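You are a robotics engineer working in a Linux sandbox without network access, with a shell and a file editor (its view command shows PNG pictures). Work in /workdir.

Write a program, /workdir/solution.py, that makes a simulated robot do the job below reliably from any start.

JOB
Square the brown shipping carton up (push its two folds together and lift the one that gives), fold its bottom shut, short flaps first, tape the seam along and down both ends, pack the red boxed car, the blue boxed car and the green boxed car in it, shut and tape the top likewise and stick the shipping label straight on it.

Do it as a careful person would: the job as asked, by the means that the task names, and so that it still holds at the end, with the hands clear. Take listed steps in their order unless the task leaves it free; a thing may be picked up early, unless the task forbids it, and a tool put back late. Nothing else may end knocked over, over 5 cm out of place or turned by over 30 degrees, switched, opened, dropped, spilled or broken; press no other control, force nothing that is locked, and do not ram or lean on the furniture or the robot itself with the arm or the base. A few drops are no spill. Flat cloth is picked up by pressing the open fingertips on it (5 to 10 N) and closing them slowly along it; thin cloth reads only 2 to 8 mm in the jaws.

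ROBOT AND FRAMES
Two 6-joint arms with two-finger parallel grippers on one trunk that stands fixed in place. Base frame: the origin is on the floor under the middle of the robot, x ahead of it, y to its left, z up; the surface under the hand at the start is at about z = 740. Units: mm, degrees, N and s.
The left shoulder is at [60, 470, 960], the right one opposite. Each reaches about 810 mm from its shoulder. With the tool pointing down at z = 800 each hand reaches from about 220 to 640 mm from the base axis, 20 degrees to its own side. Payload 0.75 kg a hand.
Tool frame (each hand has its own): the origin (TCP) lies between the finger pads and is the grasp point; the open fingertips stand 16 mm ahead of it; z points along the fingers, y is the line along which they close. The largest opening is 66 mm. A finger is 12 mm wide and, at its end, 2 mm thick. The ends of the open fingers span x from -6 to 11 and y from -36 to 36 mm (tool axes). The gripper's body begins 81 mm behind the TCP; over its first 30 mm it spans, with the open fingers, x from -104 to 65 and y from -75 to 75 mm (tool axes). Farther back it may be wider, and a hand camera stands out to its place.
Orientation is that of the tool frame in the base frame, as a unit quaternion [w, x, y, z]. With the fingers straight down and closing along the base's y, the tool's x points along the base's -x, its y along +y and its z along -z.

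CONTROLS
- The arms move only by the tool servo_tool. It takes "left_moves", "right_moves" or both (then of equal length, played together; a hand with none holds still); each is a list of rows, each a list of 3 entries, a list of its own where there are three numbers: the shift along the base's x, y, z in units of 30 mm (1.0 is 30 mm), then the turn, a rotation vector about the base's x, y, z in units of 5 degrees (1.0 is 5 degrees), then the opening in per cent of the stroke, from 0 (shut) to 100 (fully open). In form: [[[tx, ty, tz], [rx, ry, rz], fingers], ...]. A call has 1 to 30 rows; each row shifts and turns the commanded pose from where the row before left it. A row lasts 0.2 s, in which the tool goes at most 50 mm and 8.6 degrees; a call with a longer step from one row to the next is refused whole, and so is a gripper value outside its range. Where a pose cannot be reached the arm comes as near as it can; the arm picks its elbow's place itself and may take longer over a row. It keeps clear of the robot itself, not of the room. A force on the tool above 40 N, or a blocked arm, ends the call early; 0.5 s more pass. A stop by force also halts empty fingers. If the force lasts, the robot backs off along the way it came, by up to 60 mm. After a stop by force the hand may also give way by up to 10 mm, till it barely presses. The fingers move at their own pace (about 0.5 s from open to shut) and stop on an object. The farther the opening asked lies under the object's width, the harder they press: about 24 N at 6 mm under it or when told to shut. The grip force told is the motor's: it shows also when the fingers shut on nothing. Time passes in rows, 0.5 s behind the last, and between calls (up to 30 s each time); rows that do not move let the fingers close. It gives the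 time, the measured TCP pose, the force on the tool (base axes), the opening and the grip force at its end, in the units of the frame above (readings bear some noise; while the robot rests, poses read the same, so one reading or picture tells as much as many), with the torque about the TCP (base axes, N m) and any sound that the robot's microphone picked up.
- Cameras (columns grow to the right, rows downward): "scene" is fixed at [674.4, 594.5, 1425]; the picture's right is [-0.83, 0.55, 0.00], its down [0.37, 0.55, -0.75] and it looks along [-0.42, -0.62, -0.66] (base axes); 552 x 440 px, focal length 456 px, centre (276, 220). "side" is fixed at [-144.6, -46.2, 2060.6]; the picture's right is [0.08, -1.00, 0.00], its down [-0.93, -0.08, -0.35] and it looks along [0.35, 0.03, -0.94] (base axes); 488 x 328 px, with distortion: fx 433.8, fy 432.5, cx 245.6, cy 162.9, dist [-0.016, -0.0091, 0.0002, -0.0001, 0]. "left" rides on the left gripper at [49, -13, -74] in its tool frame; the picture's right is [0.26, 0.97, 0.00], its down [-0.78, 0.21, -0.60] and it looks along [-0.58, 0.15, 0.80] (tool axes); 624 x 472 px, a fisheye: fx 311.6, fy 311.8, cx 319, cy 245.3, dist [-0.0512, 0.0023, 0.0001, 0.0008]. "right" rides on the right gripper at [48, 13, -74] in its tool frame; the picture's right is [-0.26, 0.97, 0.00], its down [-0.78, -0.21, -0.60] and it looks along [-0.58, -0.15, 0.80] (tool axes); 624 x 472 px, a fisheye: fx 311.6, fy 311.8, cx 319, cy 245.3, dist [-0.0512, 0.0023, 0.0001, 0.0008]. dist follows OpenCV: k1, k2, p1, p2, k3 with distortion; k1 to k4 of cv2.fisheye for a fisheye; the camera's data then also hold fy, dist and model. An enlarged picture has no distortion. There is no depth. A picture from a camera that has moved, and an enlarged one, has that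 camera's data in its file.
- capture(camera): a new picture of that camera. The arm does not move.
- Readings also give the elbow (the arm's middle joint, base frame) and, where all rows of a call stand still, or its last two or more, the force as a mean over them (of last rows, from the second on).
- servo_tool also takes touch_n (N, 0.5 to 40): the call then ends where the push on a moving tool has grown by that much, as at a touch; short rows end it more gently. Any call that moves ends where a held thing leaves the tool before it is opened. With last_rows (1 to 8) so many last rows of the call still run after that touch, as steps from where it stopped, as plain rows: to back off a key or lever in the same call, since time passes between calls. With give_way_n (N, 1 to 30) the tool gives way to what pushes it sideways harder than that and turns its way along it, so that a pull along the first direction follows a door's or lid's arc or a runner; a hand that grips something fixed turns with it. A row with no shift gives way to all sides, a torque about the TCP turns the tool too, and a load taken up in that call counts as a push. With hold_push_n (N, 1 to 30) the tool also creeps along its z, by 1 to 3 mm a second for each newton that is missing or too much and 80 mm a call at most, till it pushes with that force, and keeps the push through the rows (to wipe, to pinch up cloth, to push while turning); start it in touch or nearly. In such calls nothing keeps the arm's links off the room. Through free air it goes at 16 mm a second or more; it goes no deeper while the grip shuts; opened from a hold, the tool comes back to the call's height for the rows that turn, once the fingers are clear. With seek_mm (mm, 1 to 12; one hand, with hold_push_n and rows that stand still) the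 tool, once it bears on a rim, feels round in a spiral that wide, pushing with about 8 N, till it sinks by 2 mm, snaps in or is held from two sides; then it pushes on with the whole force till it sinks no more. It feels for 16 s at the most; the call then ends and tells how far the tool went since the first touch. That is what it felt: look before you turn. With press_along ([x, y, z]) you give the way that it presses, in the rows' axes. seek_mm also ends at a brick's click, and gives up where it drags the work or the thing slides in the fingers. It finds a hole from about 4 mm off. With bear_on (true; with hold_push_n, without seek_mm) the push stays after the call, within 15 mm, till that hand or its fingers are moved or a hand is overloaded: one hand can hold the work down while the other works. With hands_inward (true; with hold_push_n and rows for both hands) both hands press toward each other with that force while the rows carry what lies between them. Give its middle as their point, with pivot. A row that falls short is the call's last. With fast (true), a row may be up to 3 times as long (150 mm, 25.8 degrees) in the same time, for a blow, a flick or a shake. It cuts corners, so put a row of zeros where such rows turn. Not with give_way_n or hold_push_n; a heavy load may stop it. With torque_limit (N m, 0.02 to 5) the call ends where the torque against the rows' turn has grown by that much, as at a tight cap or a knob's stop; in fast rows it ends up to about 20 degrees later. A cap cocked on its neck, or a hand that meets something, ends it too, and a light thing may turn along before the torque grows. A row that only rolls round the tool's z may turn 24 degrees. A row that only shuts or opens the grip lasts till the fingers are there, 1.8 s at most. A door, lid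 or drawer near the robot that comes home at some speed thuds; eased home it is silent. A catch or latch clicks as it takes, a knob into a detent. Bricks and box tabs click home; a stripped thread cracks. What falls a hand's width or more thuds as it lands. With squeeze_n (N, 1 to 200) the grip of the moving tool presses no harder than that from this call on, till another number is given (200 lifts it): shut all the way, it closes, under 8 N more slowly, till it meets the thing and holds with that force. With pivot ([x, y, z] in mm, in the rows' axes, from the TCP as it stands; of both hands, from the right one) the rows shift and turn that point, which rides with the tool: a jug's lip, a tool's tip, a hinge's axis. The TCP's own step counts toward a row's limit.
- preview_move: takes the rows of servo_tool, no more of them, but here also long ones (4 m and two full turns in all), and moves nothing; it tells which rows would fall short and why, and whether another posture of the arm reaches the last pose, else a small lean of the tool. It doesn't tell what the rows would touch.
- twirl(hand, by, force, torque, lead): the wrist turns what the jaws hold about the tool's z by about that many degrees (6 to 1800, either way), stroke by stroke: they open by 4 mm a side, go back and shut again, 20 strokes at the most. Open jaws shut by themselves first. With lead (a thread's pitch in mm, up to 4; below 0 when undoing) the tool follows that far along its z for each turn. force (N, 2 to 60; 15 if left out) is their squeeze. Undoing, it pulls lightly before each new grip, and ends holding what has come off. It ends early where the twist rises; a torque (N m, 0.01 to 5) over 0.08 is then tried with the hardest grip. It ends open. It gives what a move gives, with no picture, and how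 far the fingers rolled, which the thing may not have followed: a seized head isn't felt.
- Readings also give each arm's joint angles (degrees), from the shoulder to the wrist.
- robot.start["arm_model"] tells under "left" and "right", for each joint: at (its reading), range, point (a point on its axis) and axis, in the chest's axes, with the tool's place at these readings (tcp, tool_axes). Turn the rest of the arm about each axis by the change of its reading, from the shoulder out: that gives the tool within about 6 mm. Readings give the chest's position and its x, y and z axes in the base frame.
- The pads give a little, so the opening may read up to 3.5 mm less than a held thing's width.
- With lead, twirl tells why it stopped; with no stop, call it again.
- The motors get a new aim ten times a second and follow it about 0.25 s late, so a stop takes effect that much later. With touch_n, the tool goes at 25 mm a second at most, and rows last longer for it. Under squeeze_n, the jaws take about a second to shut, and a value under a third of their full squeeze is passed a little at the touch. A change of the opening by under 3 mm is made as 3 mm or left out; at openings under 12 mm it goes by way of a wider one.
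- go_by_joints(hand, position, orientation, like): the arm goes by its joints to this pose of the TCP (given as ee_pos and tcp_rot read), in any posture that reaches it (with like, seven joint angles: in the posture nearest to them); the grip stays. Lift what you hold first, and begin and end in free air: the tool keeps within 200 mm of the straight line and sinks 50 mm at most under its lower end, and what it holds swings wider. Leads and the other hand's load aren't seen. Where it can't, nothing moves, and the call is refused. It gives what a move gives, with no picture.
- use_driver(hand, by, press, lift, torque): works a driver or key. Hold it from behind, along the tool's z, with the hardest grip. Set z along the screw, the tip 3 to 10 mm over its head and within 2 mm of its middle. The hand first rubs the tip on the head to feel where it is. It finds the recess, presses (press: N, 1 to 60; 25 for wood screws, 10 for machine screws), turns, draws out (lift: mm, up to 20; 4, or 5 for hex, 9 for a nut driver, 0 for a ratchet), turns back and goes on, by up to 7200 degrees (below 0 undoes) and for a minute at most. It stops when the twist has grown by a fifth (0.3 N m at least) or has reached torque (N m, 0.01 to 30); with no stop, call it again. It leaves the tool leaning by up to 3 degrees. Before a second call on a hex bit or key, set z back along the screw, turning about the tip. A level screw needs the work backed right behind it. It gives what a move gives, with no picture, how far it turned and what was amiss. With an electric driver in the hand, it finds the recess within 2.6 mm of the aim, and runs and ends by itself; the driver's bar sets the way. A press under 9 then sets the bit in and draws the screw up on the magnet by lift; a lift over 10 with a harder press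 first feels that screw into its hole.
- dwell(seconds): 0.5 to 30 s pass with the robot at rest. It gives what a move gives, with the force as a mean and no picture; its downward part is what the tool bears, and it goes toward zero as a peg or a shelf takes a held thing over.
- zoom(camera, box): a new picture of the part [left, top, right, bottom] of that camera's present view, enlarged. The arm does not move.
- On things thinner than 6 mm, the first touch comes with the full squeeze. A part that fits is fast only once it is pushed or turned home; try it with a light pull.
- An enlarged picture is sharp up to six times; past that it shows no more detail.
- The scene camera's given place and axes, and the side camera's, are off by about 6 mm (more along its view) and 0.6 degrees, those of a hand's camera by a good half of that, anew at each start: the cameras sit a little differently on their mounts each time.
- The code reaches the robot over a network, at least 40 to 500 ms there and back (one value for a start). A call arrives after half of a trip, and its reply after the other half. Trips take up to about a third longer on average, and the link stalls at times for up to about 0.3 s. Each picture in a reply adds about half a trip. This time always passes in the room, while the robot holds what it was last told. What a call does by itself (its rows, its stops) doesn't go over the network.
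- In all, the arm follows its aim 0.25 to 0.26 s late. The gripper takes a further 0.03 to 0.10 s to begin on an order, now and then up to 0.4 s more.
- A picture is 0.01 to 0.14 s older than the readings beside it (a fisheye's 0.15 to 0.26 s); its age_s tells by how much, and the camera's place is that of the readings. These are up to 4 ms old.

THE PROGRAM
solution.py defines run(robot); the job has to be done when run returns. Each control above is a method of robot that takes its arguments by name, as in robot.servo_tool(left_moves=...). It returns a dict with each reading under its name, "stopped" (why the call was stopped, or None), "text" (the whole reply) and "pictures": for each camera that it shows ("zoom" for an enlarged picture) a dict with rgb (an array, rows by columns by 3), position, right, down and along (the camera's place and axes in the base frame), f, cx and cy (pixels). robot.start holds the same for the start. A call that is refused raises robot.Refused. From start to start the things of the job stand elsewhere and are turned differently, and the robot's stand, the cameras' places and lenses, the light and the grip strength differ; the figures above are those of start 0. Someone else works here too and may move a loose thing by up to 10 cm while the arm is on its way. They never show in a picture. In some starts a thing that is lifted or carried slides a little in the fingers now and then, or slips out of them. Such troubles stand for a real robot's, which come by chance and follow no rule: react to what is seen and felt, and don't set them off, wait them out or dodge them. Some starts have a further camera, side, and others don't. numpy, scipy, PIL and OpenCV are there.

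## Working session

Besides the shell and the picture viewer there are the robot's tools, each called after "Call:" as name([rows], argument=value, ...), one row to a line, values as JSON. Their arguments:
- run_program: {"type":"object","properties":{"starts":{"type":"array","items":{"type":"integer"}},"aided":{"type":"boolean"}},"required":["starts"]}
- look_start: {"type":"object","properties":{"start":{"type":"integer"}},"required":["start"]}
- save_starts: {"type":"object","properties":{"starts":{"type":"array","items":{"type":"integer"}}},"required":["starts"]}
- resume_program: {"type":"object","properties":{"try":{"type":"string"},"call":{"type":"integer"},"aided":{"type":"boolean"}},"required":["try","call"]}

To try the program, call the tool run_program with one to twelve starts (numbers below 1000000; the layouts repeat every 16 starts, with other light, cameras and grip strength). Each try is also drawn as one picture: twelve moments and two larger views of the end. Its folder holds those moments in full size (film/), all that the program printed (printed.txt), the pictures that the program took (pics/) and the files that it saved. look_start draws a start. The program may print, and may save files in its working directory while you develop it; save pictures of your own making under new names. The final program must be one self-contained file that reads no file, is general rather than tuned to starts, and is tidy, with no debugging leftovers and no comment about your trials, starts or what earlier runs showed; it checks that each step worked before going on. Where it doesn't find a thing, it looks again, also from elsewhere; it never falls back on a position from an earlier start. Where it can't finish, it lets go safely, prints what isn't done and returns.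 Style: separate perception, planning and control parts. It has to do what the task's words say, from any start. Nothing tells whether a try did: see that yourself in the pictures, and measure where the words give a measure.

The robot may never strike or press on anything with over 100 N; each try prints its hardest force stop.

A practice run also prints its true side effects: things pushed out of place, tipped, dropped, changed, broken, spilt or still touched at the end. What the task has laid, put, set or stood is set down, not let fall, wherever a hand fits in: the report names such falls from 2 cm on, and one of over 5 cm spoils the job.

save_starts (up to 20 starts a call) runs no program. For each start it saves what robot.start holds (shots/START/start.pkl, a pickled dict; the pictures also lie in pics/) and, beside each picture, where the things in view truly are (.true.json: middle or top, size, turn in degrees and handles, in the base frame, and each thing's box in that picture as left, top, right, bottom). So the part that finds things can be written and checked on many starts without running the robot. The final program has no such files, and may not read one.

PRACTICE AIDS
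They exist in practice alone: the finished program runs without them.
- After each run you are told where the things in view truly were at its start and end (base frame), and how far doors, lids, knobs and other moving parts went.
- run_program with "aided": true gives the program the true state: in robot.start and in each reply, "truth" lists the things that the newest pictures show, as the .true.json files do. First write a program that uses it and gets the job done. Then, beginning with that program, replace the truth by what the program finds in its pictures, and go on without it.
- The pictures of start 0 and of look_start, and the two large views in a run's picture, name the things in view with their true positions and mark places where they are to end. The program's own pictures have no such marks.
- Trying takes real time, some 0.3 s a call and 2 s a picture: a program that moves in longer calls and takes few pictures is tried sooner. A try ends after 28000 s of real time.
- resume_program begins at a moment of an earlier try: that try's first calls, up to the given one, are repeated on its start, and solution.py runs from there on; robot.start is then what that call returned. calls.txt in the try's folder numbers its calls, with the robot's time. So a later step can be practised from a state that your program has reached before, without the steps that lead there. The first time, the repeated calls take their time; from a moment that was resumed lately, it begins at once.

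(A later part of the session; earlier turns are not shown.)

```bash
cd /workdir && ls && wc -l src/*.py && cat mk.sh show.sh && cat src/a_geom.py src/b_cam.py
```

```text
H.pkl
__pycache__
cal1.py
cal2.py
cal3.py
col.py
dry.py
exp
fr.py
fr2.py
fr3.py
lay.py
m.png
m2.png
mk.sh
mont.py
old
pics
runs
shots
show.sh
solution.py
src
start0
t1.py
t2.py
t3.py
t4.py
t5.py
tl.py
v1.py
v2.py
  241 src/a_geom.py
   76 src/b_cam.py
  200 src/c_perc.py
  198 src/d_shape.py
  146 src/dev.py
  137 src/f_space.py
   61 src/g_post.py
  347 src/h_plan.py
  264 src/k_ctrl.py
   35 src/p_job.py
 1705 total
#!/bin/bash
cat src/[a-z]_*.py src/dev.py "$@" > solution.py && python3 -m py_compile solution.py
#!/bin/bash
d=$(ls -d runs/* | tail -1); echo $d; cut -c1-${3:-260} $d/log.txt; grep -A12 Traceback $d/printed.txt | tail -8
rm -f m.png; ls $d/f[0-9]*.png >/dev/null 2>&1 && python3 mont.py m.png ${1:-4} ${2:-480} $d/f[0-9]*.png
exit 0
from collections import namedtuple

import numpy as np
import cv2
from scipy.spatial.transform import Rotation
from scipy.optimize import least_squares, minimize
from scipy.spatial.distance import cdist
from scipy import ndimage

# ---------------------------------------------------------------- geometry

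EX, EY, EZ = np.eye(3)


def vec(*values):
    return np.array(values, float)


def unit(v):
    v = np.asarray(v, float)
    return v / np.linalg.norm(v)


def turn(axis, degrees):
    return Rotation.from_rotvec(unit(axis) * np.radians(degrees)).as_matrix()


def from_rotvec(degrees):
    return Rotation.from_rotvec(np.radians(degrees)).as_matrix()


def to_rotvec(R):
    return np.degrees(Rotation.from_matrix(R).as_rotvec())


def from_quat(q):
    return Rotation.from_quat([q[1], q[2], q[3], q[0]]).as_matrix()


def to_quat(R):
    x, y, z, w = Rotation.from_matrix(R).as_quat()
    return [float(w), float(x), float(y), float(z)]


def wrap(degrees, period=360.0):
    return (degrees + period / 2) % period - period / 2


def heading(degrees):
    a = np.radians(degrees)
    return vec(np.cos(a), np.sin(a), 0.0)


def yaw_of(v):
    return float(np.degrees(np.arctan2(v[1], v[0])))


def axes_zy(z, y):
    """Tool axes with the fingers along z, closing as nearly as possible along y."""
    z = unit(z)
    x = unit(np.cross(y, z))
    return np.column_stack([x, np.cross(z, x), z])


def axes_zx(z, x):
    """Tool axes with the fingers along z and the camera side as nearly as possible along x."""
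    return axes_zy(z, np.cross(z, x))


class Pose:
    """A rigid frame: origin p (mm) and axes R."""

    def __init__(self, p=(0, 0, 0), R=None):
        self.p = np.array(p, float)
        self.R = np.eye(3) if R is None else np.array(R, float)

    def __matmul__(self, other):
        return Pose(self.p + self.R @ other.p, self.R @ other.R)

    def inv(self):
        return Pose(-self.R.T @ self.p, self.R.T)

    def at(self, *local):
        """Base coordinates of a point, or of an array of points, given in this frame."""
        local = np.asarray(local[0] if len(local) == 1 else local, float)
        return local @ self.R.T + self.p

    def local(self, points):
        return (np.asarray(points, float) - self.p) @ self.R

    def shifted(self, *by):
        return Pose(self.p + np.asarray(by[0] if len(by) == 1 else by, float), self.R)

    def advanced(self, mm):
        return self.shifted(self.z * mm)

    def turned(self, axis, degrees, about=None):
        about = self.p if about is None else np.asarray(about, float)
        R = turn(axis, degrees)
        return Pose(about + R @ (self.p - about), R @ self.R)

    def toward(self, other, share):
        return Pose(self.p + share * (other.p - self.p),
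                    from_rotvec(share * to_rotvec(other.R @ self.R.T)) @ self.R)

    def gap(self, other):
        """Distance (mm) and angle (degrees) to another pose."""
        return (float(np.linalg.norm(other.p - self.p)),
                float(np.linalg.norm(to_rotvec(other.R @ self.R.T))))

    x = property(lambda self: self.R[:, 0])
    y = property(lambda self: self.R[:, 1])
    z = property(lambda self: self.R[:, 2])


# ---------------------------------------------------------------- arm kinematics

SIDES = ("left", "right")
SIDE = {"left": -1.0, "right": 1.0}
UPPER_ARM, UPPER_BEND, FOREARM, HAND = 305.9, 11.31, 300.0, 199.7
FINGERTIP = vec(3, 0, 17)
WRIST_BENT = 9.0
JOINT_LOW = vec(-175, -104, 2, -175, -105, -175)
JOINT_HIGH = vec(175, 70, 178, 175, 126, 175)


def shoulder(side):
    return vec(60, -470 * SIDE[side], 960)


def rot_y(degrees):
    c, s = np.cos(np.radians(degrees)), np.sin(np.radians(degrees))
    return np.array([[c, 0, s], [0, 1, 0], [-s, 0, c]])


def rot_z(degrees):
    c, s = np.cos(np.radians(degrees)), np.sin(np.radians(degrees))
    return np.array([[c, -s, 0], [s, c, 0], [0, 0, 1]])


def arm_chain(side, q):
    """Elbow, wrist and tool pose for six joint angles."""
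    s = SIDE[side]
    base = rot_z(s * q[0])
    elbow = shoulder(side) + base @ rot_y(q[1] + UPPER_BEND)[:, 2] * UPPER_ARM
    fore = base @ rot_y(q[1] + q[2])
    wrist = elbow + fore[:, 2] * FOREARM
    R = fore @ rot_z(s * q[3]) @ rot_y(q[4]) @ rot_z(s * q[5])
    return elbow, wrist, Pose(wrist + R[:, 2] * HAND, R)


def arm_solutions(side, pose):
    """Both wrist postures that give a tool pose, joint limits aside; none beyond the reach."""
    s = SIDE[side]
    w = pose.p - pose.z * HAND - shoulder(side)
    reach = np.linalg.norm(w)
    cos_bend = (reach ** 2 - UPPER_ARM ** 2 - FOREARM ** 2) / (2 * UPPER_ARM * FOREARM)
    if abs(cos_bend) >= 1:
        return []
    bend = np.arccos(cos_bend)
    lean = np.arctan2(np.hypot(w[0], w[1]), w[2]) - np.arctan2(
        FOREARM * np.sin(bend), UPPER_ARM + FOREARM * np.cos(bend))
    q0, q1, q2 = yaw_of(w), np.degrees(lean) - UPPER_BEND, np.degrees(bend) + UPPER_BEND
    M = (rot_z(q0) @ rot_y(q1 + q2)).T @ pose.R
    q4 = np.degrees(np.arccos(np.clip(M[2, 2], -1, 1)))
    q3 = np.degrees(np.arctan2(M[1, 2], M[0, 2]))
    q5 = np.degrees(np.arctan2(M[2, 1], -M[2, 0]))
    return [vec(s * q0, q1, q2, s * q3, q4, s * q5),
            vec(s * q0, q1, q2, wrap(s * q3 + 180), -q4, wrap(s * q5 + 180))]


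def joint_axes(side, q):
    """Each joint's axis and a point on it; also the tool's pose."""
    elbow, wrist, tool = arm_chain(side, q)
    s, root = SIDE[side], shoulder(side)
    base = rot_z(s * q[0])
    fore = base @ rot_y(q[1] + q[2])
    axes = np.array([s * EZ, base[:, 1], base[:, 1], s * fore[:, 2], fore @ rot_z(s * q[3])[:, 1], s * tool.z])
    return axes, np.array([root, root, elbow, wrist, wrist, wrist]), tool


def levers(side, q, point):
    """Torque on each joint (N m) for each newton along x, y and z at a point of the tool."""
    axes, pivots, tool = joint_axes(side, q)
    return np.cross(axes, tool.at(point) - pivots) / 1000


def own_weight(side, q):
    """What the arm's weight puts on each joint (N m)."""
    axes, pivots, tool = joint_axes(side, q)
    root, elbow, wrist = pivots[1:4]
    masses = [(0.8, root + 0.7 * (elbow - root), 1), (0.75, elbow + 0.6 * (wrist - elbow), 2),
              (0.75, tool.at(-8, 0, -115), 5)]
    return sum(np.cross(axes, centre - pivots)[:, 2] * -9.81 * kg * (np.arange(6) <= last)
               for kg, centre, last in masses) / 1000


def joint_margin(q):
    return float(min((q - JOINT_LOW).min(), (JOINT_HIGH - q).min()))


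def nearest_joints(side, pose, joints):
    solutions = arm_solutions(side, pose)
    if not solutions:
        return None
    return min(solutions, key=lambda q: np.abs(wrap(q - joints)).sum())


def nudge(values):
    """A small rigid motion from three shifts (mm) and three turns (degrees)."""
    return Pose(values[:3], from_rotvec(values[3:6]))


class ArmErrors:
    """How an arm truly differs from its readings: joint zeros, camera mount and foot."""

    SPREAD = vec(1.5, .5, .5, 2, 3, 2.5, 3, 3, 3, .35, .35, .35, 3, 3, 2, .25, .25)

    def __init__(self, side, values=None):
        self.side = side
        self.values = np.zeros(len(self.SPREAD)) if values is None else np.array(values)
        self.zeros = self.values[:6]
        self.mount = nudge(self.values[6:12])
        foot = Pose(shoulder(side))
        self.foot = foot @ nudge(np.append(self.values[12:], 0.0)) @ foot.inv()

    def tool(self, joints):
        """The true tool pose at these joint readings."""
        return self.foot @ arm_chain(self.side, joints + self.zeros)[2]

    def camera(self, view):
        """The true pose of the hand's camera when it took a picture."""
        return self.tool(view.joints) @ view.mount @ self.mount

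    def solutions(self, pose):
        """The joint readings at which the tool truly has this pose."""
        return [wrap(q - self.zeros) for q in arm_solutions(self.side, self.foot.inv() @ pose)]

    def joints(self, pose, near):
        solutions = self.solutions(pose)
        return min(solutions, key=lambda q: np.abs(wrap(q - near)).sum()) if solutions else None


# ---------------------------------------------------------------- camera model

class View:
    """A picture with the model of the camera that took it."""

    def __init__(self, picture):
        self.rgb = np.ascontiguousarray(picture["rgb"])
        R = np.column_stack([picture["right"], picture["down"], picture["along"]])
        self.pose = Pose(picture["position"], Rotation.from_matrix(R).as_matrix())
        self.f = vec(picture["f"], picture.get("fy", picture["f"]))
        self.c = vec(picture["cx"], picture["cy"])
        self.fisheye = picture.get("model") == "fisheye"
        self.dist = np.array(picture.get("dist", np.zeros(5)), float)
        self.size = vec(self.rgb.shape[1], self.rgb.shape[0])
        self.hidden = self.table_tint = self.tint = self.light = None
        self.ballots = {}

    def _fisheye_radius(self, angle):
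        k, a2 = self.dist, angle * angle
        return angle * (1 + a2 * (k[0] + a2 * (k[1] + a2 * (k[2] + a2 * k[3]))))

    def _radial_gain(self, r2):
        return 1 + r2 * (self.dist[0] + r2 * self.dist[1])

    def pixels(self, points, pose=None):
        """Where points of the base frame show, as array indices (column, row)."""
        q = (pose or self.pose).local(points)
        if self.fisheye:
            r = np.maximum(np.hypot(q[..., 0], q[..., 1]), 1e-9)
            xy = q[..., :2] * (self._fisheye_radius(np.arctan2(r, q[..., 2])) / r)[..., None]
        else:
            xy = q[..., :2] / np.maximum(q[..., 2:], 1e-3)
            xy = xy * self._radial_gain(np.minimum((xy ** 2).sum(-1, keepdims=True), 2.0))
        return xy * self.f + self.c - 0.5

    def rays(self, pixels, pose=None):
        """Unit directions, in the base frame, along which pixels look."""
        xy = (np.asarray(pixels, float) + 0.5 - self.c) / self.f
        if self.fisheye:
            r = np.maximum(np.linalg.norm(xy, axis=-1, keepdims=True), 1e-9)
            angle = r.copy()
            for _ in range(8):
                angle = angle + r - self._fisheye_radius(angle)
            d = np.concatenate([xy / r * np.sin(angle), np.cos(angle)], -1)
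        else:
            ideal = xy
            for _ in range(5):
                ideal = xy / self._radial_gain((ideal ** 2).sum(-1, keepdims=True))
            d = np.concatenate([ideal, np.ones_like(xy[..., :1])], -1)
            d /= np.linalg.norm(d, axis=-1, keepdims=True)
        return d @ (pose or self.pose).R.T

    def hide(self, balls):
        """Note which pixels lie behind these balls (x, y, z, radius), or outside a fisheye's circle."""
        step = 4
        grid = np.stack(np.meshgrid(*[np.arange(step / 2, n, step) - 0.5 for n in self.size]), -1)
        rays, offsets = self.rays(grid), balls[:, :3] - self.pose.p
        distance = np.linalg.norm(offsets, axis=1)
        apart = distance > 1.5 * balls[:, 3]
        edge = np.sqrt(np.maximum(distance ** 2 - (1.15 * balls[:, 3] + 1.5) ** 2, 0))
        hidden = (rays @ offsets[apart].T > edge[apart]).any(-1)
        if self.fisheye:
            hidden |= np.linalg.norm(grid - self.c, axis=-1) > 0.5 * self.size[0]
        self.hidden = cv2.resize(hidden.astype(np.float32), self.rgb.shape[1::-1]) > 0.25

    def inside(self, pixels, margin=2):
        return np.all((pixels >= margin) & (pixels <= self.size - 1 - margin), axis=-1)


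def hand_camera(side):
    """A hand camera's nominal pose in its tool's frame."""
    s = SIDE[side]
    R = np.column_stack([(-0.26 * s, 0.97, 0), (-0.78, -0.21 * s, -0.6), (-0.58, -0.15 * s, 0.8)])
    return Pose((48.5, 13 * s, -74), Rotation.from_matrix(R).as_matrix())
```

```bash
cd /workdir && cat src/c_perc.py src/d_shape.py
```

```text
# ---------------------------------------------------------------- perception: colours and edges

TABLE = 740.0
LONG, SHORT, TALL = 200.0, 145.0, 106.0
LONG_FLAP, SHORT_FLAP = 73.0, 70.0
USUAL_TABLE = vec(-0.02, -0.11)
# Each stuff's tint against the table's: its direction, the strengths at which it begins and is sure, its scatter.
STUFFS = {"card": (-42, 0.09, 0.19, 0.55), "tape": (-52, 0.33, 0.45, 0.35), "red": (3, 0.17, 0.4, 0.45),
          "blue": (124, 0.25, 0.45, 0.35), "green": (-153, 0.22, 0.42, 0.3), "paper": (90, 0.025, 0.075, 0.6),
          "dark": (105, 0.03, 0.1, 0.7)}
PRINTED = ("red", "blue", "green", "paper")


def sample(image, pixels):
    """Bilinear look-up of an array of pixels."""
    grid = np.asarray(pixels, np.float32)
    flat = grid if grid.ndim == 3 else grid.reshape(1, -1, 2)
    out = cv2.remap(image, flat[..., 0], flat[..., 1], cv2.INTER_LINEAR, borderMode=cv2.BORDER_REPLICATE)
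    return out.reshape(grid.shape[:-1] + image.shape[2:])


def tint_of(rgb):
    """Red and blue against green, as logarithms."""
    return np.log((rgb[..., ::2] + 8) / (rgb[..., 1:2] + 8))


def table_tint(view):
    """The tint in which a camera shows the bare table."""
    rgb, seen = plan_view(view, cv2.blur(view.rgb.astype(np.float32), (3, 3)), Pose((0, 0, TABLE)),
                          np.arange(260, 640, 5.0), np.arange(-520, 520, 5.0))
    light = rgb[seen].max(1)
    tints = tint_of(rgb[seen])[(light > 0.6 * np.percentile(light, 90)) & (light < 253)]
    likely = np.exp(-((tints - USUAL_TABLE) ** 2).sum(1) / (2 * 0.12 ** 2))
    near = cdist(tints[::len(tints) // 300 + 1], tints) < 0.03
    return np.median(tints[near[(near @ likely).argmax()]], axis=0)


def colours(view):
    """Each pixel's brightness against the table's, and its tint less the table's."""
    if view.tint is None:
        rgb = cv2.GaussianBlur(view.rgb.astype(np.float32), (0, 0), 0.7)
        view.tint = (tint_of(rgb) - view.table_tint).astype(np.float32)
        light = rgb.max(-1)
        bare = light[(np.linalg.norm(view.tint, axis=-1) < 0.05) & (light > 70)]
        view.light = light / np.float32(np.median(bare) if len(bare) > 2000 else 200)
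    return view.light, view.tint


def ramp(values, low, high):
    return np.clip((values - low) / (high - low), 0, 1)


def ballot(view, stuff):
    """For each pixel from 1 (it shows this stuff) to -1 (it doesn't); 0 where that can't be told."""
    if stuff not in view.ballots:
        light, tint = colours(view)
        direction, faint, full, spread = STUFFS[stuff]
        along = tint @ heading(direction)[:2].astype(np.float32)
        across = np.abs(tint @ heading(direction + 90)[:2].astype(np.float32))
        share = ramp(along, faint, full) * ramp(spread * along + 0.03 - across, -0.04, 0.04)
        if stuff == "paper":
            share *= ramp(light, 0.6, 0.8)
        if stuff == "dark":
            share *= ramp(light, 0.85, 0.65)
        if stuff in PRINTED:
            share = np.maximum(share, ndimage.binary_erosion(ndimage.binary_fill_holes(share > 0.5), iterations=2))
        view.ballots[stuff] = ((2 * share - 1) * ramp(light, 0.06, 0.16) * ~view.hidden).astype(np.float32)
    return view.ballots[stuff]


def plan_view(view, image, frame, xs, ys):
    """An image resampled onto the x-y plane of a frame (rows along x), and where the camera sees it."""
    X, Y = np.meshgrid(xs, ys, indexing="ij")
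    points = frame.at(np.stack([X, Y, 0 * X], -1))
    pixels = view.pixels(points)
    seen = view.inside(pixels) & (view.pose.local(points)[..., 2] > 0) & (sample(np.float32(view.hidden), pixels) == 0)
    return sample(image, pixels), seen


def edge_normals(view, pose, points, tangents, outward):
    """Pixels of edge points and the outward normals of the edges in the picture."""
    pixels = view.pixels(points, pose)
    along = view.pixels(points + tangents, pose) - pixels
    normals = np.stack([along[:, 1], -along[:, 0]], -1)
    normals /= np.maximum(np.linalg.norm(normals, axis=1, keepdims=True), 1e-9)
    sign = ((view.pixels(points + outward, pose) - pixels) * normals).sum(1)
    return pixels, normals * np.where(sign < 0, -1, 1)[:, None]


def find_card_edges(view, pixels, normals, reach):
    """Where card ends against a light ground, searched along the normals."""
    light, tint = colours(view)
    warmth = tint[..., 0] - tint[..., 1]
    steps = np.arange(-reach - 4, reach + 4.01, 0.5)
    probes = pixels[:, None] + normals[:, None] * steps[None, :, None]
    warm, bright = sample(warmth, probes), sample(light, probes)
    fall = (warm[:, 4:-12] - warm[:, 12:-4]) * (bright[:, 16:] > 0.7 * bright[:, :-16])
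    rows, best = np.arange(len(pixels)), fall.argmax(1)
    window = warm[rows[:, None], best[:, None] + np.arange(17)]
    level = (window[:, :8].max(1) + window[:, -1]) / 2
    above = window - level[:, None]
    crossing = (above[:, :-1] >= 0) & (above[:, 1:] < 0)
    k = np.where(crossing, np.abs(np.arange(16) - 7.5), 99).argmin(1)
    share = above[rows, k] / np.maximum(above[rows, k] - above[rows, k + 1], 1e-6)
    found = pixels + normals * (steps[best + k] + 0.5 * share)[:, None]
    good = (crossing.any(1) & (fall[rows, best] > 0.13) & (best > 0) & (best < fall.shape[1] - 1)
            & (window[:, :8].max(1) > 0.18) & view.inside(found, 6))
    return found, good


# ---------------------------------------------------------------- perception: the flat carton

def flat_outline():
    """Upper and lower rim points, tangents and normals of the flat carton, in its own frame."""
    left, right, lift = -LONG / 2, LONG / 2 + SHORT, 5.0
    long_v, short_v = TALL / 2 + LONG_FLAP + 0.4, TALL / 2 + SHORT_FLAP + 0.2
    edges = [((left - 0.4, -48), (left - 0.4, 48), (-1, 0)), ((right + 0.3, -48), (right + 0.3, 48), (1, 0))]
    for s in (-1, 1):
        edges += [((left + 3.1, 58 * s), (left + 3.1, 118 * s), (-1, 0)),
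                  ((right - 3.3, 58 * s), (right - 3.3, 118 * s), (1, 0)),
                  ((left + 8, long_v * s), (right - 7, long_v * s), (0, s))]
    rims, tangents, normals = [], [], []
    for a, b, normal in edges:
        a, b = vec(*a), vec(*b)
        for u, v in np.linspace(a, b, int(np.linalg.norm(b - a) / 6) + 1):
            on_end = normal[0] == 0
            upper_v = np.sign(v) * short_v if on_end and u < left + SHORT else v
            lower_v = np.sign(v) * short_v if on_end and u > LONG / 2 else v
            rims.append([(u, upper_v, 9.5 + 3.3 * min(1, (u - left) / SHORT)),
                         (u, lower_v, 0.3 + lift * max(0, (u - LONG / 2) / SHORT))])
            tangents.append(np.append(unit(b - a), 0))
            normals.append((*normal, 0))
    return np.array(rims), np.array(tangents), np.array(normals, float)


FLAT_OUTLINE = flat_outline()


def moved_camera(pose, values):
    return Pose(pose.p + values[:3], from_rotvec(values[3:]) @ pose.R)


def sight_flat_carton(view, frame, doubt):
    """The camera's pose in the flat carton's frame, with a weight matrix; None if the outline won't fit."""
    rims, tangents, outward = FLAT_OUTLINE
    camera = frame.inv() @ view.pose
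    values = np.zeros(6)
    for reach in [r for r in (45, 25, 12) if r <= 2 * doubt] + [6, 4, 4]:
        pose, scale = moved_camera(camera, values), max(0.5, reach / 6.5)
        pixels, normals = edge_normals(view, pose, rims[:, 0], tangents, outward)
        lower = view.pixels(rims[:, 1], pose)
        outer = ((lower - pixels) * normals).sum(1) > 0
        found, good = find_card_edges(view, np.where(outer[:, None], lower, pixels), normals, reach)
        if good.sum() < 50:
            return None
        points = np.where(outer[:, None], rims[:, 1], rims[:, 0])[good]

        def misfit(x):
            across = ((view.pixels(points, moved_camera(camera, x)) - found[good]) * normals[good]).sum(1)
            return np.append(across, x / vec(30, 30, 30, 10, 10, 10) * scale)

        fit = least_squares(misfit, values, loss="cauchy", f_scale=scale, max_nfev=25)
        values = fit.x
    close = np.abs(fit.fun[:-6]) < 1.0
    sides = {tuple(n) for n in outward[good][close] if (outward[good][close] == n).all(1).sum() >= 8}
    if close.sum() < 60 or close.mean() < 0.7 or len(sides) < 3:
        return None
    weight = np.linalg.cholesky(fit.jac[:-6].T @ fit.jac[:-6] + 1e-6 * np.eye(6)).T / 3
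    return moved_camera(camera, values), weight


def sighting_misfit(sighting, frame, camera):
    seen, weight = sighting
    camera = frame.inv() @ camera
    return weight @ np.append(camera.p - seen.p, to_rotvec(camera.R @ seen.R.T))


def calibrate_arms(shots, frame, errors):
    """Both arms' errors and the carton's frame that explain the sightings; also each one's misfit.

    A shot is (side, joint readings, camera in the tool's frame, sighting)."""
    spread = np.tile(ArmErrors.SPREAD, 2)

    def unpack(x):
        values = (x[3:] * spread).reshape(2, -1)
        return (frame @ nudge(vec(x[0], x[1], 0, 0, 0, x[2])),
                {side: ArmErrors(side, v) for side, v in zip(SIDES, values)})

    def misfit(x):
        carton, arms = unpack(x)
        return np.concatenate([x[3:], x[:3] / 100] + [
            sighting_misfit(sighting, carton, arms[side].tool(joints) @ mount @ arms[side].mount)
            for side, joints, mount, sighting in shots])

    start = np.concatenate([np.zeros(3)] + [errors[side].values / ArmErrors.SPREAD for side in SIDES])
    fit = least_squares(misfit, start, max_nfev=6)
    fit = least_squares(misfit, fit.x, loss="soft_l1", f_scale=2.0, max_nfev=8)
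    return (*unpack(fit.x), np.linalg.norm(fit.fun[len(start):].reshape(-1, 6), axis=1))


# ---------------------------------------------------------------- perception: fitting shapes to pictures
#
# A shape is a list of parts, painted in turn; a part is a set of flat faces of one stuff.

RING = 24
Part = namedtuple("Part", "stuff rings weight", defaults=[1.0])
Fit = namedtuple("Fit", "frame values agreement")


def ring(corners):
    """Points round a face, close enough to follow the bends of a fisheye."""
    corners = np.asarray(corners, float)
    return np.linspace(corners, np.roll(corners, -1, 0), RING // len(corners), endpoint=False, axis=1).reshape(-1, 3)


def sheet(low, high, z):
    return ring([(low[0], low[1], z), (high[0], low[1], z), (high[0], high[1], z), (low[0], high[1], z)])[None]


def disc(x, y, z, radius):
    return np.array([vec(x, y, z) + radius * heading(a) for a in np.arange(RING) * 360 / RING])[None]


def prism(top, depth, sides=4):
    """A face and the walls that hang under it."""
    upper = top[0, ::RING // sides]
    return np.concatenate([top, [ring([a, b, b - depth * EZ, a - depth * EZ])
                                 for a, b in zip(upper, np.roll(upper, 1, 0))]])


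def painted(view, shape, frame, border=0):
    """Which part, counted from 1, each pixel shows within a window of the picture; and that window."""
    outlines = [view.pixels(frame.at(part.rings)) for part in shape]
    every = np.concatenate(outlines).reshape(-1, 2)
    low = np.clip(every.min(0) - 1 - border, 0, view.size - 1).astype(int)
    high = np.clip(every.max(0) + 2 + border, low + 1, view.size).astype(int)
    canvas = np.zeros((high - low)[::-1], np.uint8)
    for number, faces in enumerate(outlines, 1):
        for face in np.int32(np.clip(faces - low, -2000, 2000) * 16):
            cv2.fillPoly(canvas, [face], number, cv2.LINE_8, 4)
    return canvas, np.s_[low[1]:high[1], low[0]:high[0]]


def support(views, shape, frame):
    """The sum of the votes of all pixels that a shape covers."""
    total = 0.0
    for view in views:
        canvas, window = painted(view, shape, frame)
        total += sum(part.weight * float(ballot(view, part.stuff)[window][canvas == number].sum())
                     for number, part in enumerate(shape, 1))
    return total


def agreement(views, shape, frame):
    """How well the pictures bear out a shape's outline: 1 where all agrees, 0 where nothing does."""
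    votes, count = 0.0, 150.0
    for view in views:
        canvas, window = painted(view, shape, frame, 8)
        for stuff in {part.stuff for part in shape}:
            own = np.isin(canvas, [n for n, part in enumerate(shape, 1) if part.stuff == stuff])
            depth = ndimage.distance_transform_edt(own) - ndimage.distance_transform_edt(~own)
            band = (np.abs(depth) > 1.2) & (np.abs(depth) < 4.5) & own.any()
            cast = ballot(view, stuff)[window]
            inner, outer = cast[band & own], cast[band & ~own]
            told = min(np.abs(inner).sum(), np.abs(outer).sum())
            if told > 0:
                votes += told * (inner.sum() / np.abs(inner).sum() - outer.sum() / np.abs(outer).sum()) / 2
                count += told
    return votes / count


def fit_shape(views, model, spread):
    """The values, near zero, for which the shape and frame that model gives suit the pictures best."""
    spread = np.asarray(spread, float)

    def cost(x):
        return 3 * x @ x - support(views, *model(x * spread))

    x = np.zeros(len(spread))
    for step in (1.0, -0.4, 0.15):
        simplex = x + step * np.eye(len(x) + 1, len(x), -1)
        x = minimize(cost, x, method="Nelder-Mead", options=dict(
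            initial_simplex=simplex, xatol=abs(step) / 12, fatol=np.inf, maxfev=70 * len(x))).x
    shape, frame = model(x * spread)
    return Fit(frame, x * spread, agreement(views, shape, frame))


def slid(frame, values):
    """A frame shifted on the table and turned about its upright."""
    return Pose(frame.p + vec(values[0], values[1], 0), rot_z(values[2]) @ frame.R)


def fit_on_table(views, shape, frame, spread=(10, 10, 6)):
    return fit_shape(views, lambda values: (shape, slid(frame, values)), spread)


def spot(views, shape, height, yaws, near=None):
    """Rough frame of a shape whose origin is at this height, searched over the table or within 160 mm of a point."""
    cell = 5.0
    xs, ys = np.arange(0, 950, cell), np.arange(-700, 700, cell)
    reach = int(max(np.hypot(*part.rings.T[:2]).max() for part in shape) / cell) + 6
    plans = []
    for part in shape:
        votes, told = np.zeros((2, len(xs), len(ys)), np.float32)
        level = Pose((0, 0, height + (part.rings[..., 2].min() + part.rings[..., 2].max()) / 2))
        for view in views:
            plan, seen = plan_view(view, ballot(view, part.stuff), level, xs, ys)
            votes += plan * seen
            told += np.abs(plan) * seen
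        plans.append(votes / (told + 0.3))
    X, Y = np.meshgrid(xs, ys, indexing="ij")
    allowed = (X > 150) & (np.abs(Y) < 560) if near is None else np.hypot(X - near[0], Y - near[1]) < 160
    best = (-np.inf, None)
    for yaw in yaws:
        canvas, score = np.zeros((2 * reach + 1,) * 2, np.uint8), 0.0
        for number, part in enumerate(shape, 1):
            for face in part.rings @ rot_z(yaw).T:
                cv2.fillPoly(canvas, [np.int32((face[:, 1::-1] / cell + reach) * 16)], number, cv2.LINE_8, 4)
        for number, (part, plan) in enumerate(zip(shape, plans), 1):
            alike = np.isin(canvas, [n for n, other in enumerate(shape, 1) if other.stuff == part.stuff])
            own, around = canvas == number, ndimage.binary_dilation(alike, iterations=4) & ~alike
            if own.any():
                kernel = np.float32(own / own.sum() - around / around.sum())
                score = score + cv2.filter2D(plan, -1, kernel, borderType=cv2.BORDER_CONSTANT)
        i, j = np.unravel_index(np.where(allowed, score, -np.inf).argmax(), X.shape)
        best = max(best, (score[i, j], Pose((xs[i], ys[j], height), rot_z(yaw))), key=lambda pair: pair[0])
    return best[1]


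# ---------------------------------------------------------------- perception: the things' shapes

CAR = vec(122, 52, 43)
LABEL_HEIGHT = TABLE + 75
FLAT_CARTON = [Part("card", sheet((-LONG / 2, -126), (LONG / 2 + SHORT, 126), 9))]
# The gun's frame lies on the outer face of its side plate, x along the handle toward the roller and z along the roller.
GUN = [Part("tape", np.concatenate([prism(disc(34, 25, 53.5, 53), 48, 12),
                                    [ring([(82, 46, 5), (127, -42, 5), (127, -42, 53), (82, 46, 53)])]])),
       Part("red", disc(34, 25, 53.5, 36.5)), Part("red", prism(sheet((-155, -10), (-27, 10), 44), 30))]
# The label's y points from its free end into the feeder.
LABEL = [Part("paper", sheet((-38, -57), (38, 57), 0))]
FEEDER = [Part("dark", prism(sheet((-59, -26), (59, 83), -1), 74))] + LABEL
# The leaflet's frame lies in the middle of its board's foot, y away from the robot.
LEAFLET_TOP = vec(0, 124, 265)
LEAFLET = [Part("paper", ring([(-210, 0, 0), (210, 0, 0), LEAFLET_TOP + 210 * EX, LEAFLET_TOP - 210 * EX])[None])]


def car_shape(colour, size=CAR):
    faces = prism(sheet(-size / 2, size / 2, size[2] / 2), size[2])
    return [Part(colour, faces[1:]), Part(colour, faces[:1], 2.0)]


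def find_leaflet(views):
    frames = [Pose((x, y, TABLE), rot_z(yaw)) for x in range(520, 880, 45) for y in range(-240, 241, 60)
              for yaw in (-115, -90, -65)]
    return fit_on_table(views, LEAFLET, max(frames, key=lambda frame: support(views, LEAFLET, frame)), (30, 30, 12))


# ---------------------------------------------------------------- perception: the standing carton
#
# The rim is a frame in the middle of the open end, level with the long flaps' creases, x along the seam.
# Flaps are counted round from the one at +x; a flap's angle is 0 upright and 90 shut.

RIM_ON_FLAPS, RIM_ON_BOTTOM = 179.7, 108.5
CREASES = np.array([(101.9, 0, -3.8), (0, 74.4, 0), (-101.9, 0, -3.8), (0, -74.4, 0)])
HALF_WALLS = vec(103.75, 76.25)
Carton = namedtuple("Carton", "rim depth flaps")


def carton_shape(depth, flaps, skew=0.0):
    faces = [prism(sheet(-HALF_WALLS, HALF_WALLS, 0), depth)]
    for number, angle in enumerate(flaps):
        half = (SHORT, LONG)[number % 2] / 2 - 3
        crease = Pose(CREASES[number], rot_z(90 * number) @ rot_y(-angle))
        faces += [crease.at(ring([(x, -half, 0), (x, half, 0), (x, half, 73.5), (x, -half, 73.5)]))[None]
                  for x in (-1.9, 1.9)]
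    faces = np.concatenate(faces)
    faces[..., 0] += faces[..., 1] * np.tan(np.radians(skew))
    return [Part("card", faces)]


def fit_carton(views, expected):
    """The carton as the pictures show it, how far its walls are out of square, and the agreement."""
    depth, flaps = expected.depth, np.array(expected.flaps, float)
    rim = fit_on_table(views, carton_shape(depth, flaps), expected.rim).frame
    for number in (1, 3, 0, 2):
        def merit(angle):
            trial = np.where(np.arange(4) == number, angle, flaps)
            return support(views, carton_shape(depth, trial), rim) - 8 * abs(angle - expected.flaps[number])

        flaps[number] = max([flaps[number], -35, -18, 0, 18, 36, 54, 72, 90], key=merit)

    def model(values):
        return carton_shape(depth, flaps + vec(0, values[3], 0, values[4]), values[5]), slid(rim, values)

    fit = fit_shape(views, model, (4, 4, 2, 4, 4, 2))
    return Carton(fit.frame, depth, flaps + vec(0, fit.values[3], 0, fit.values[4])), fit.values[5], fit.agreement
```

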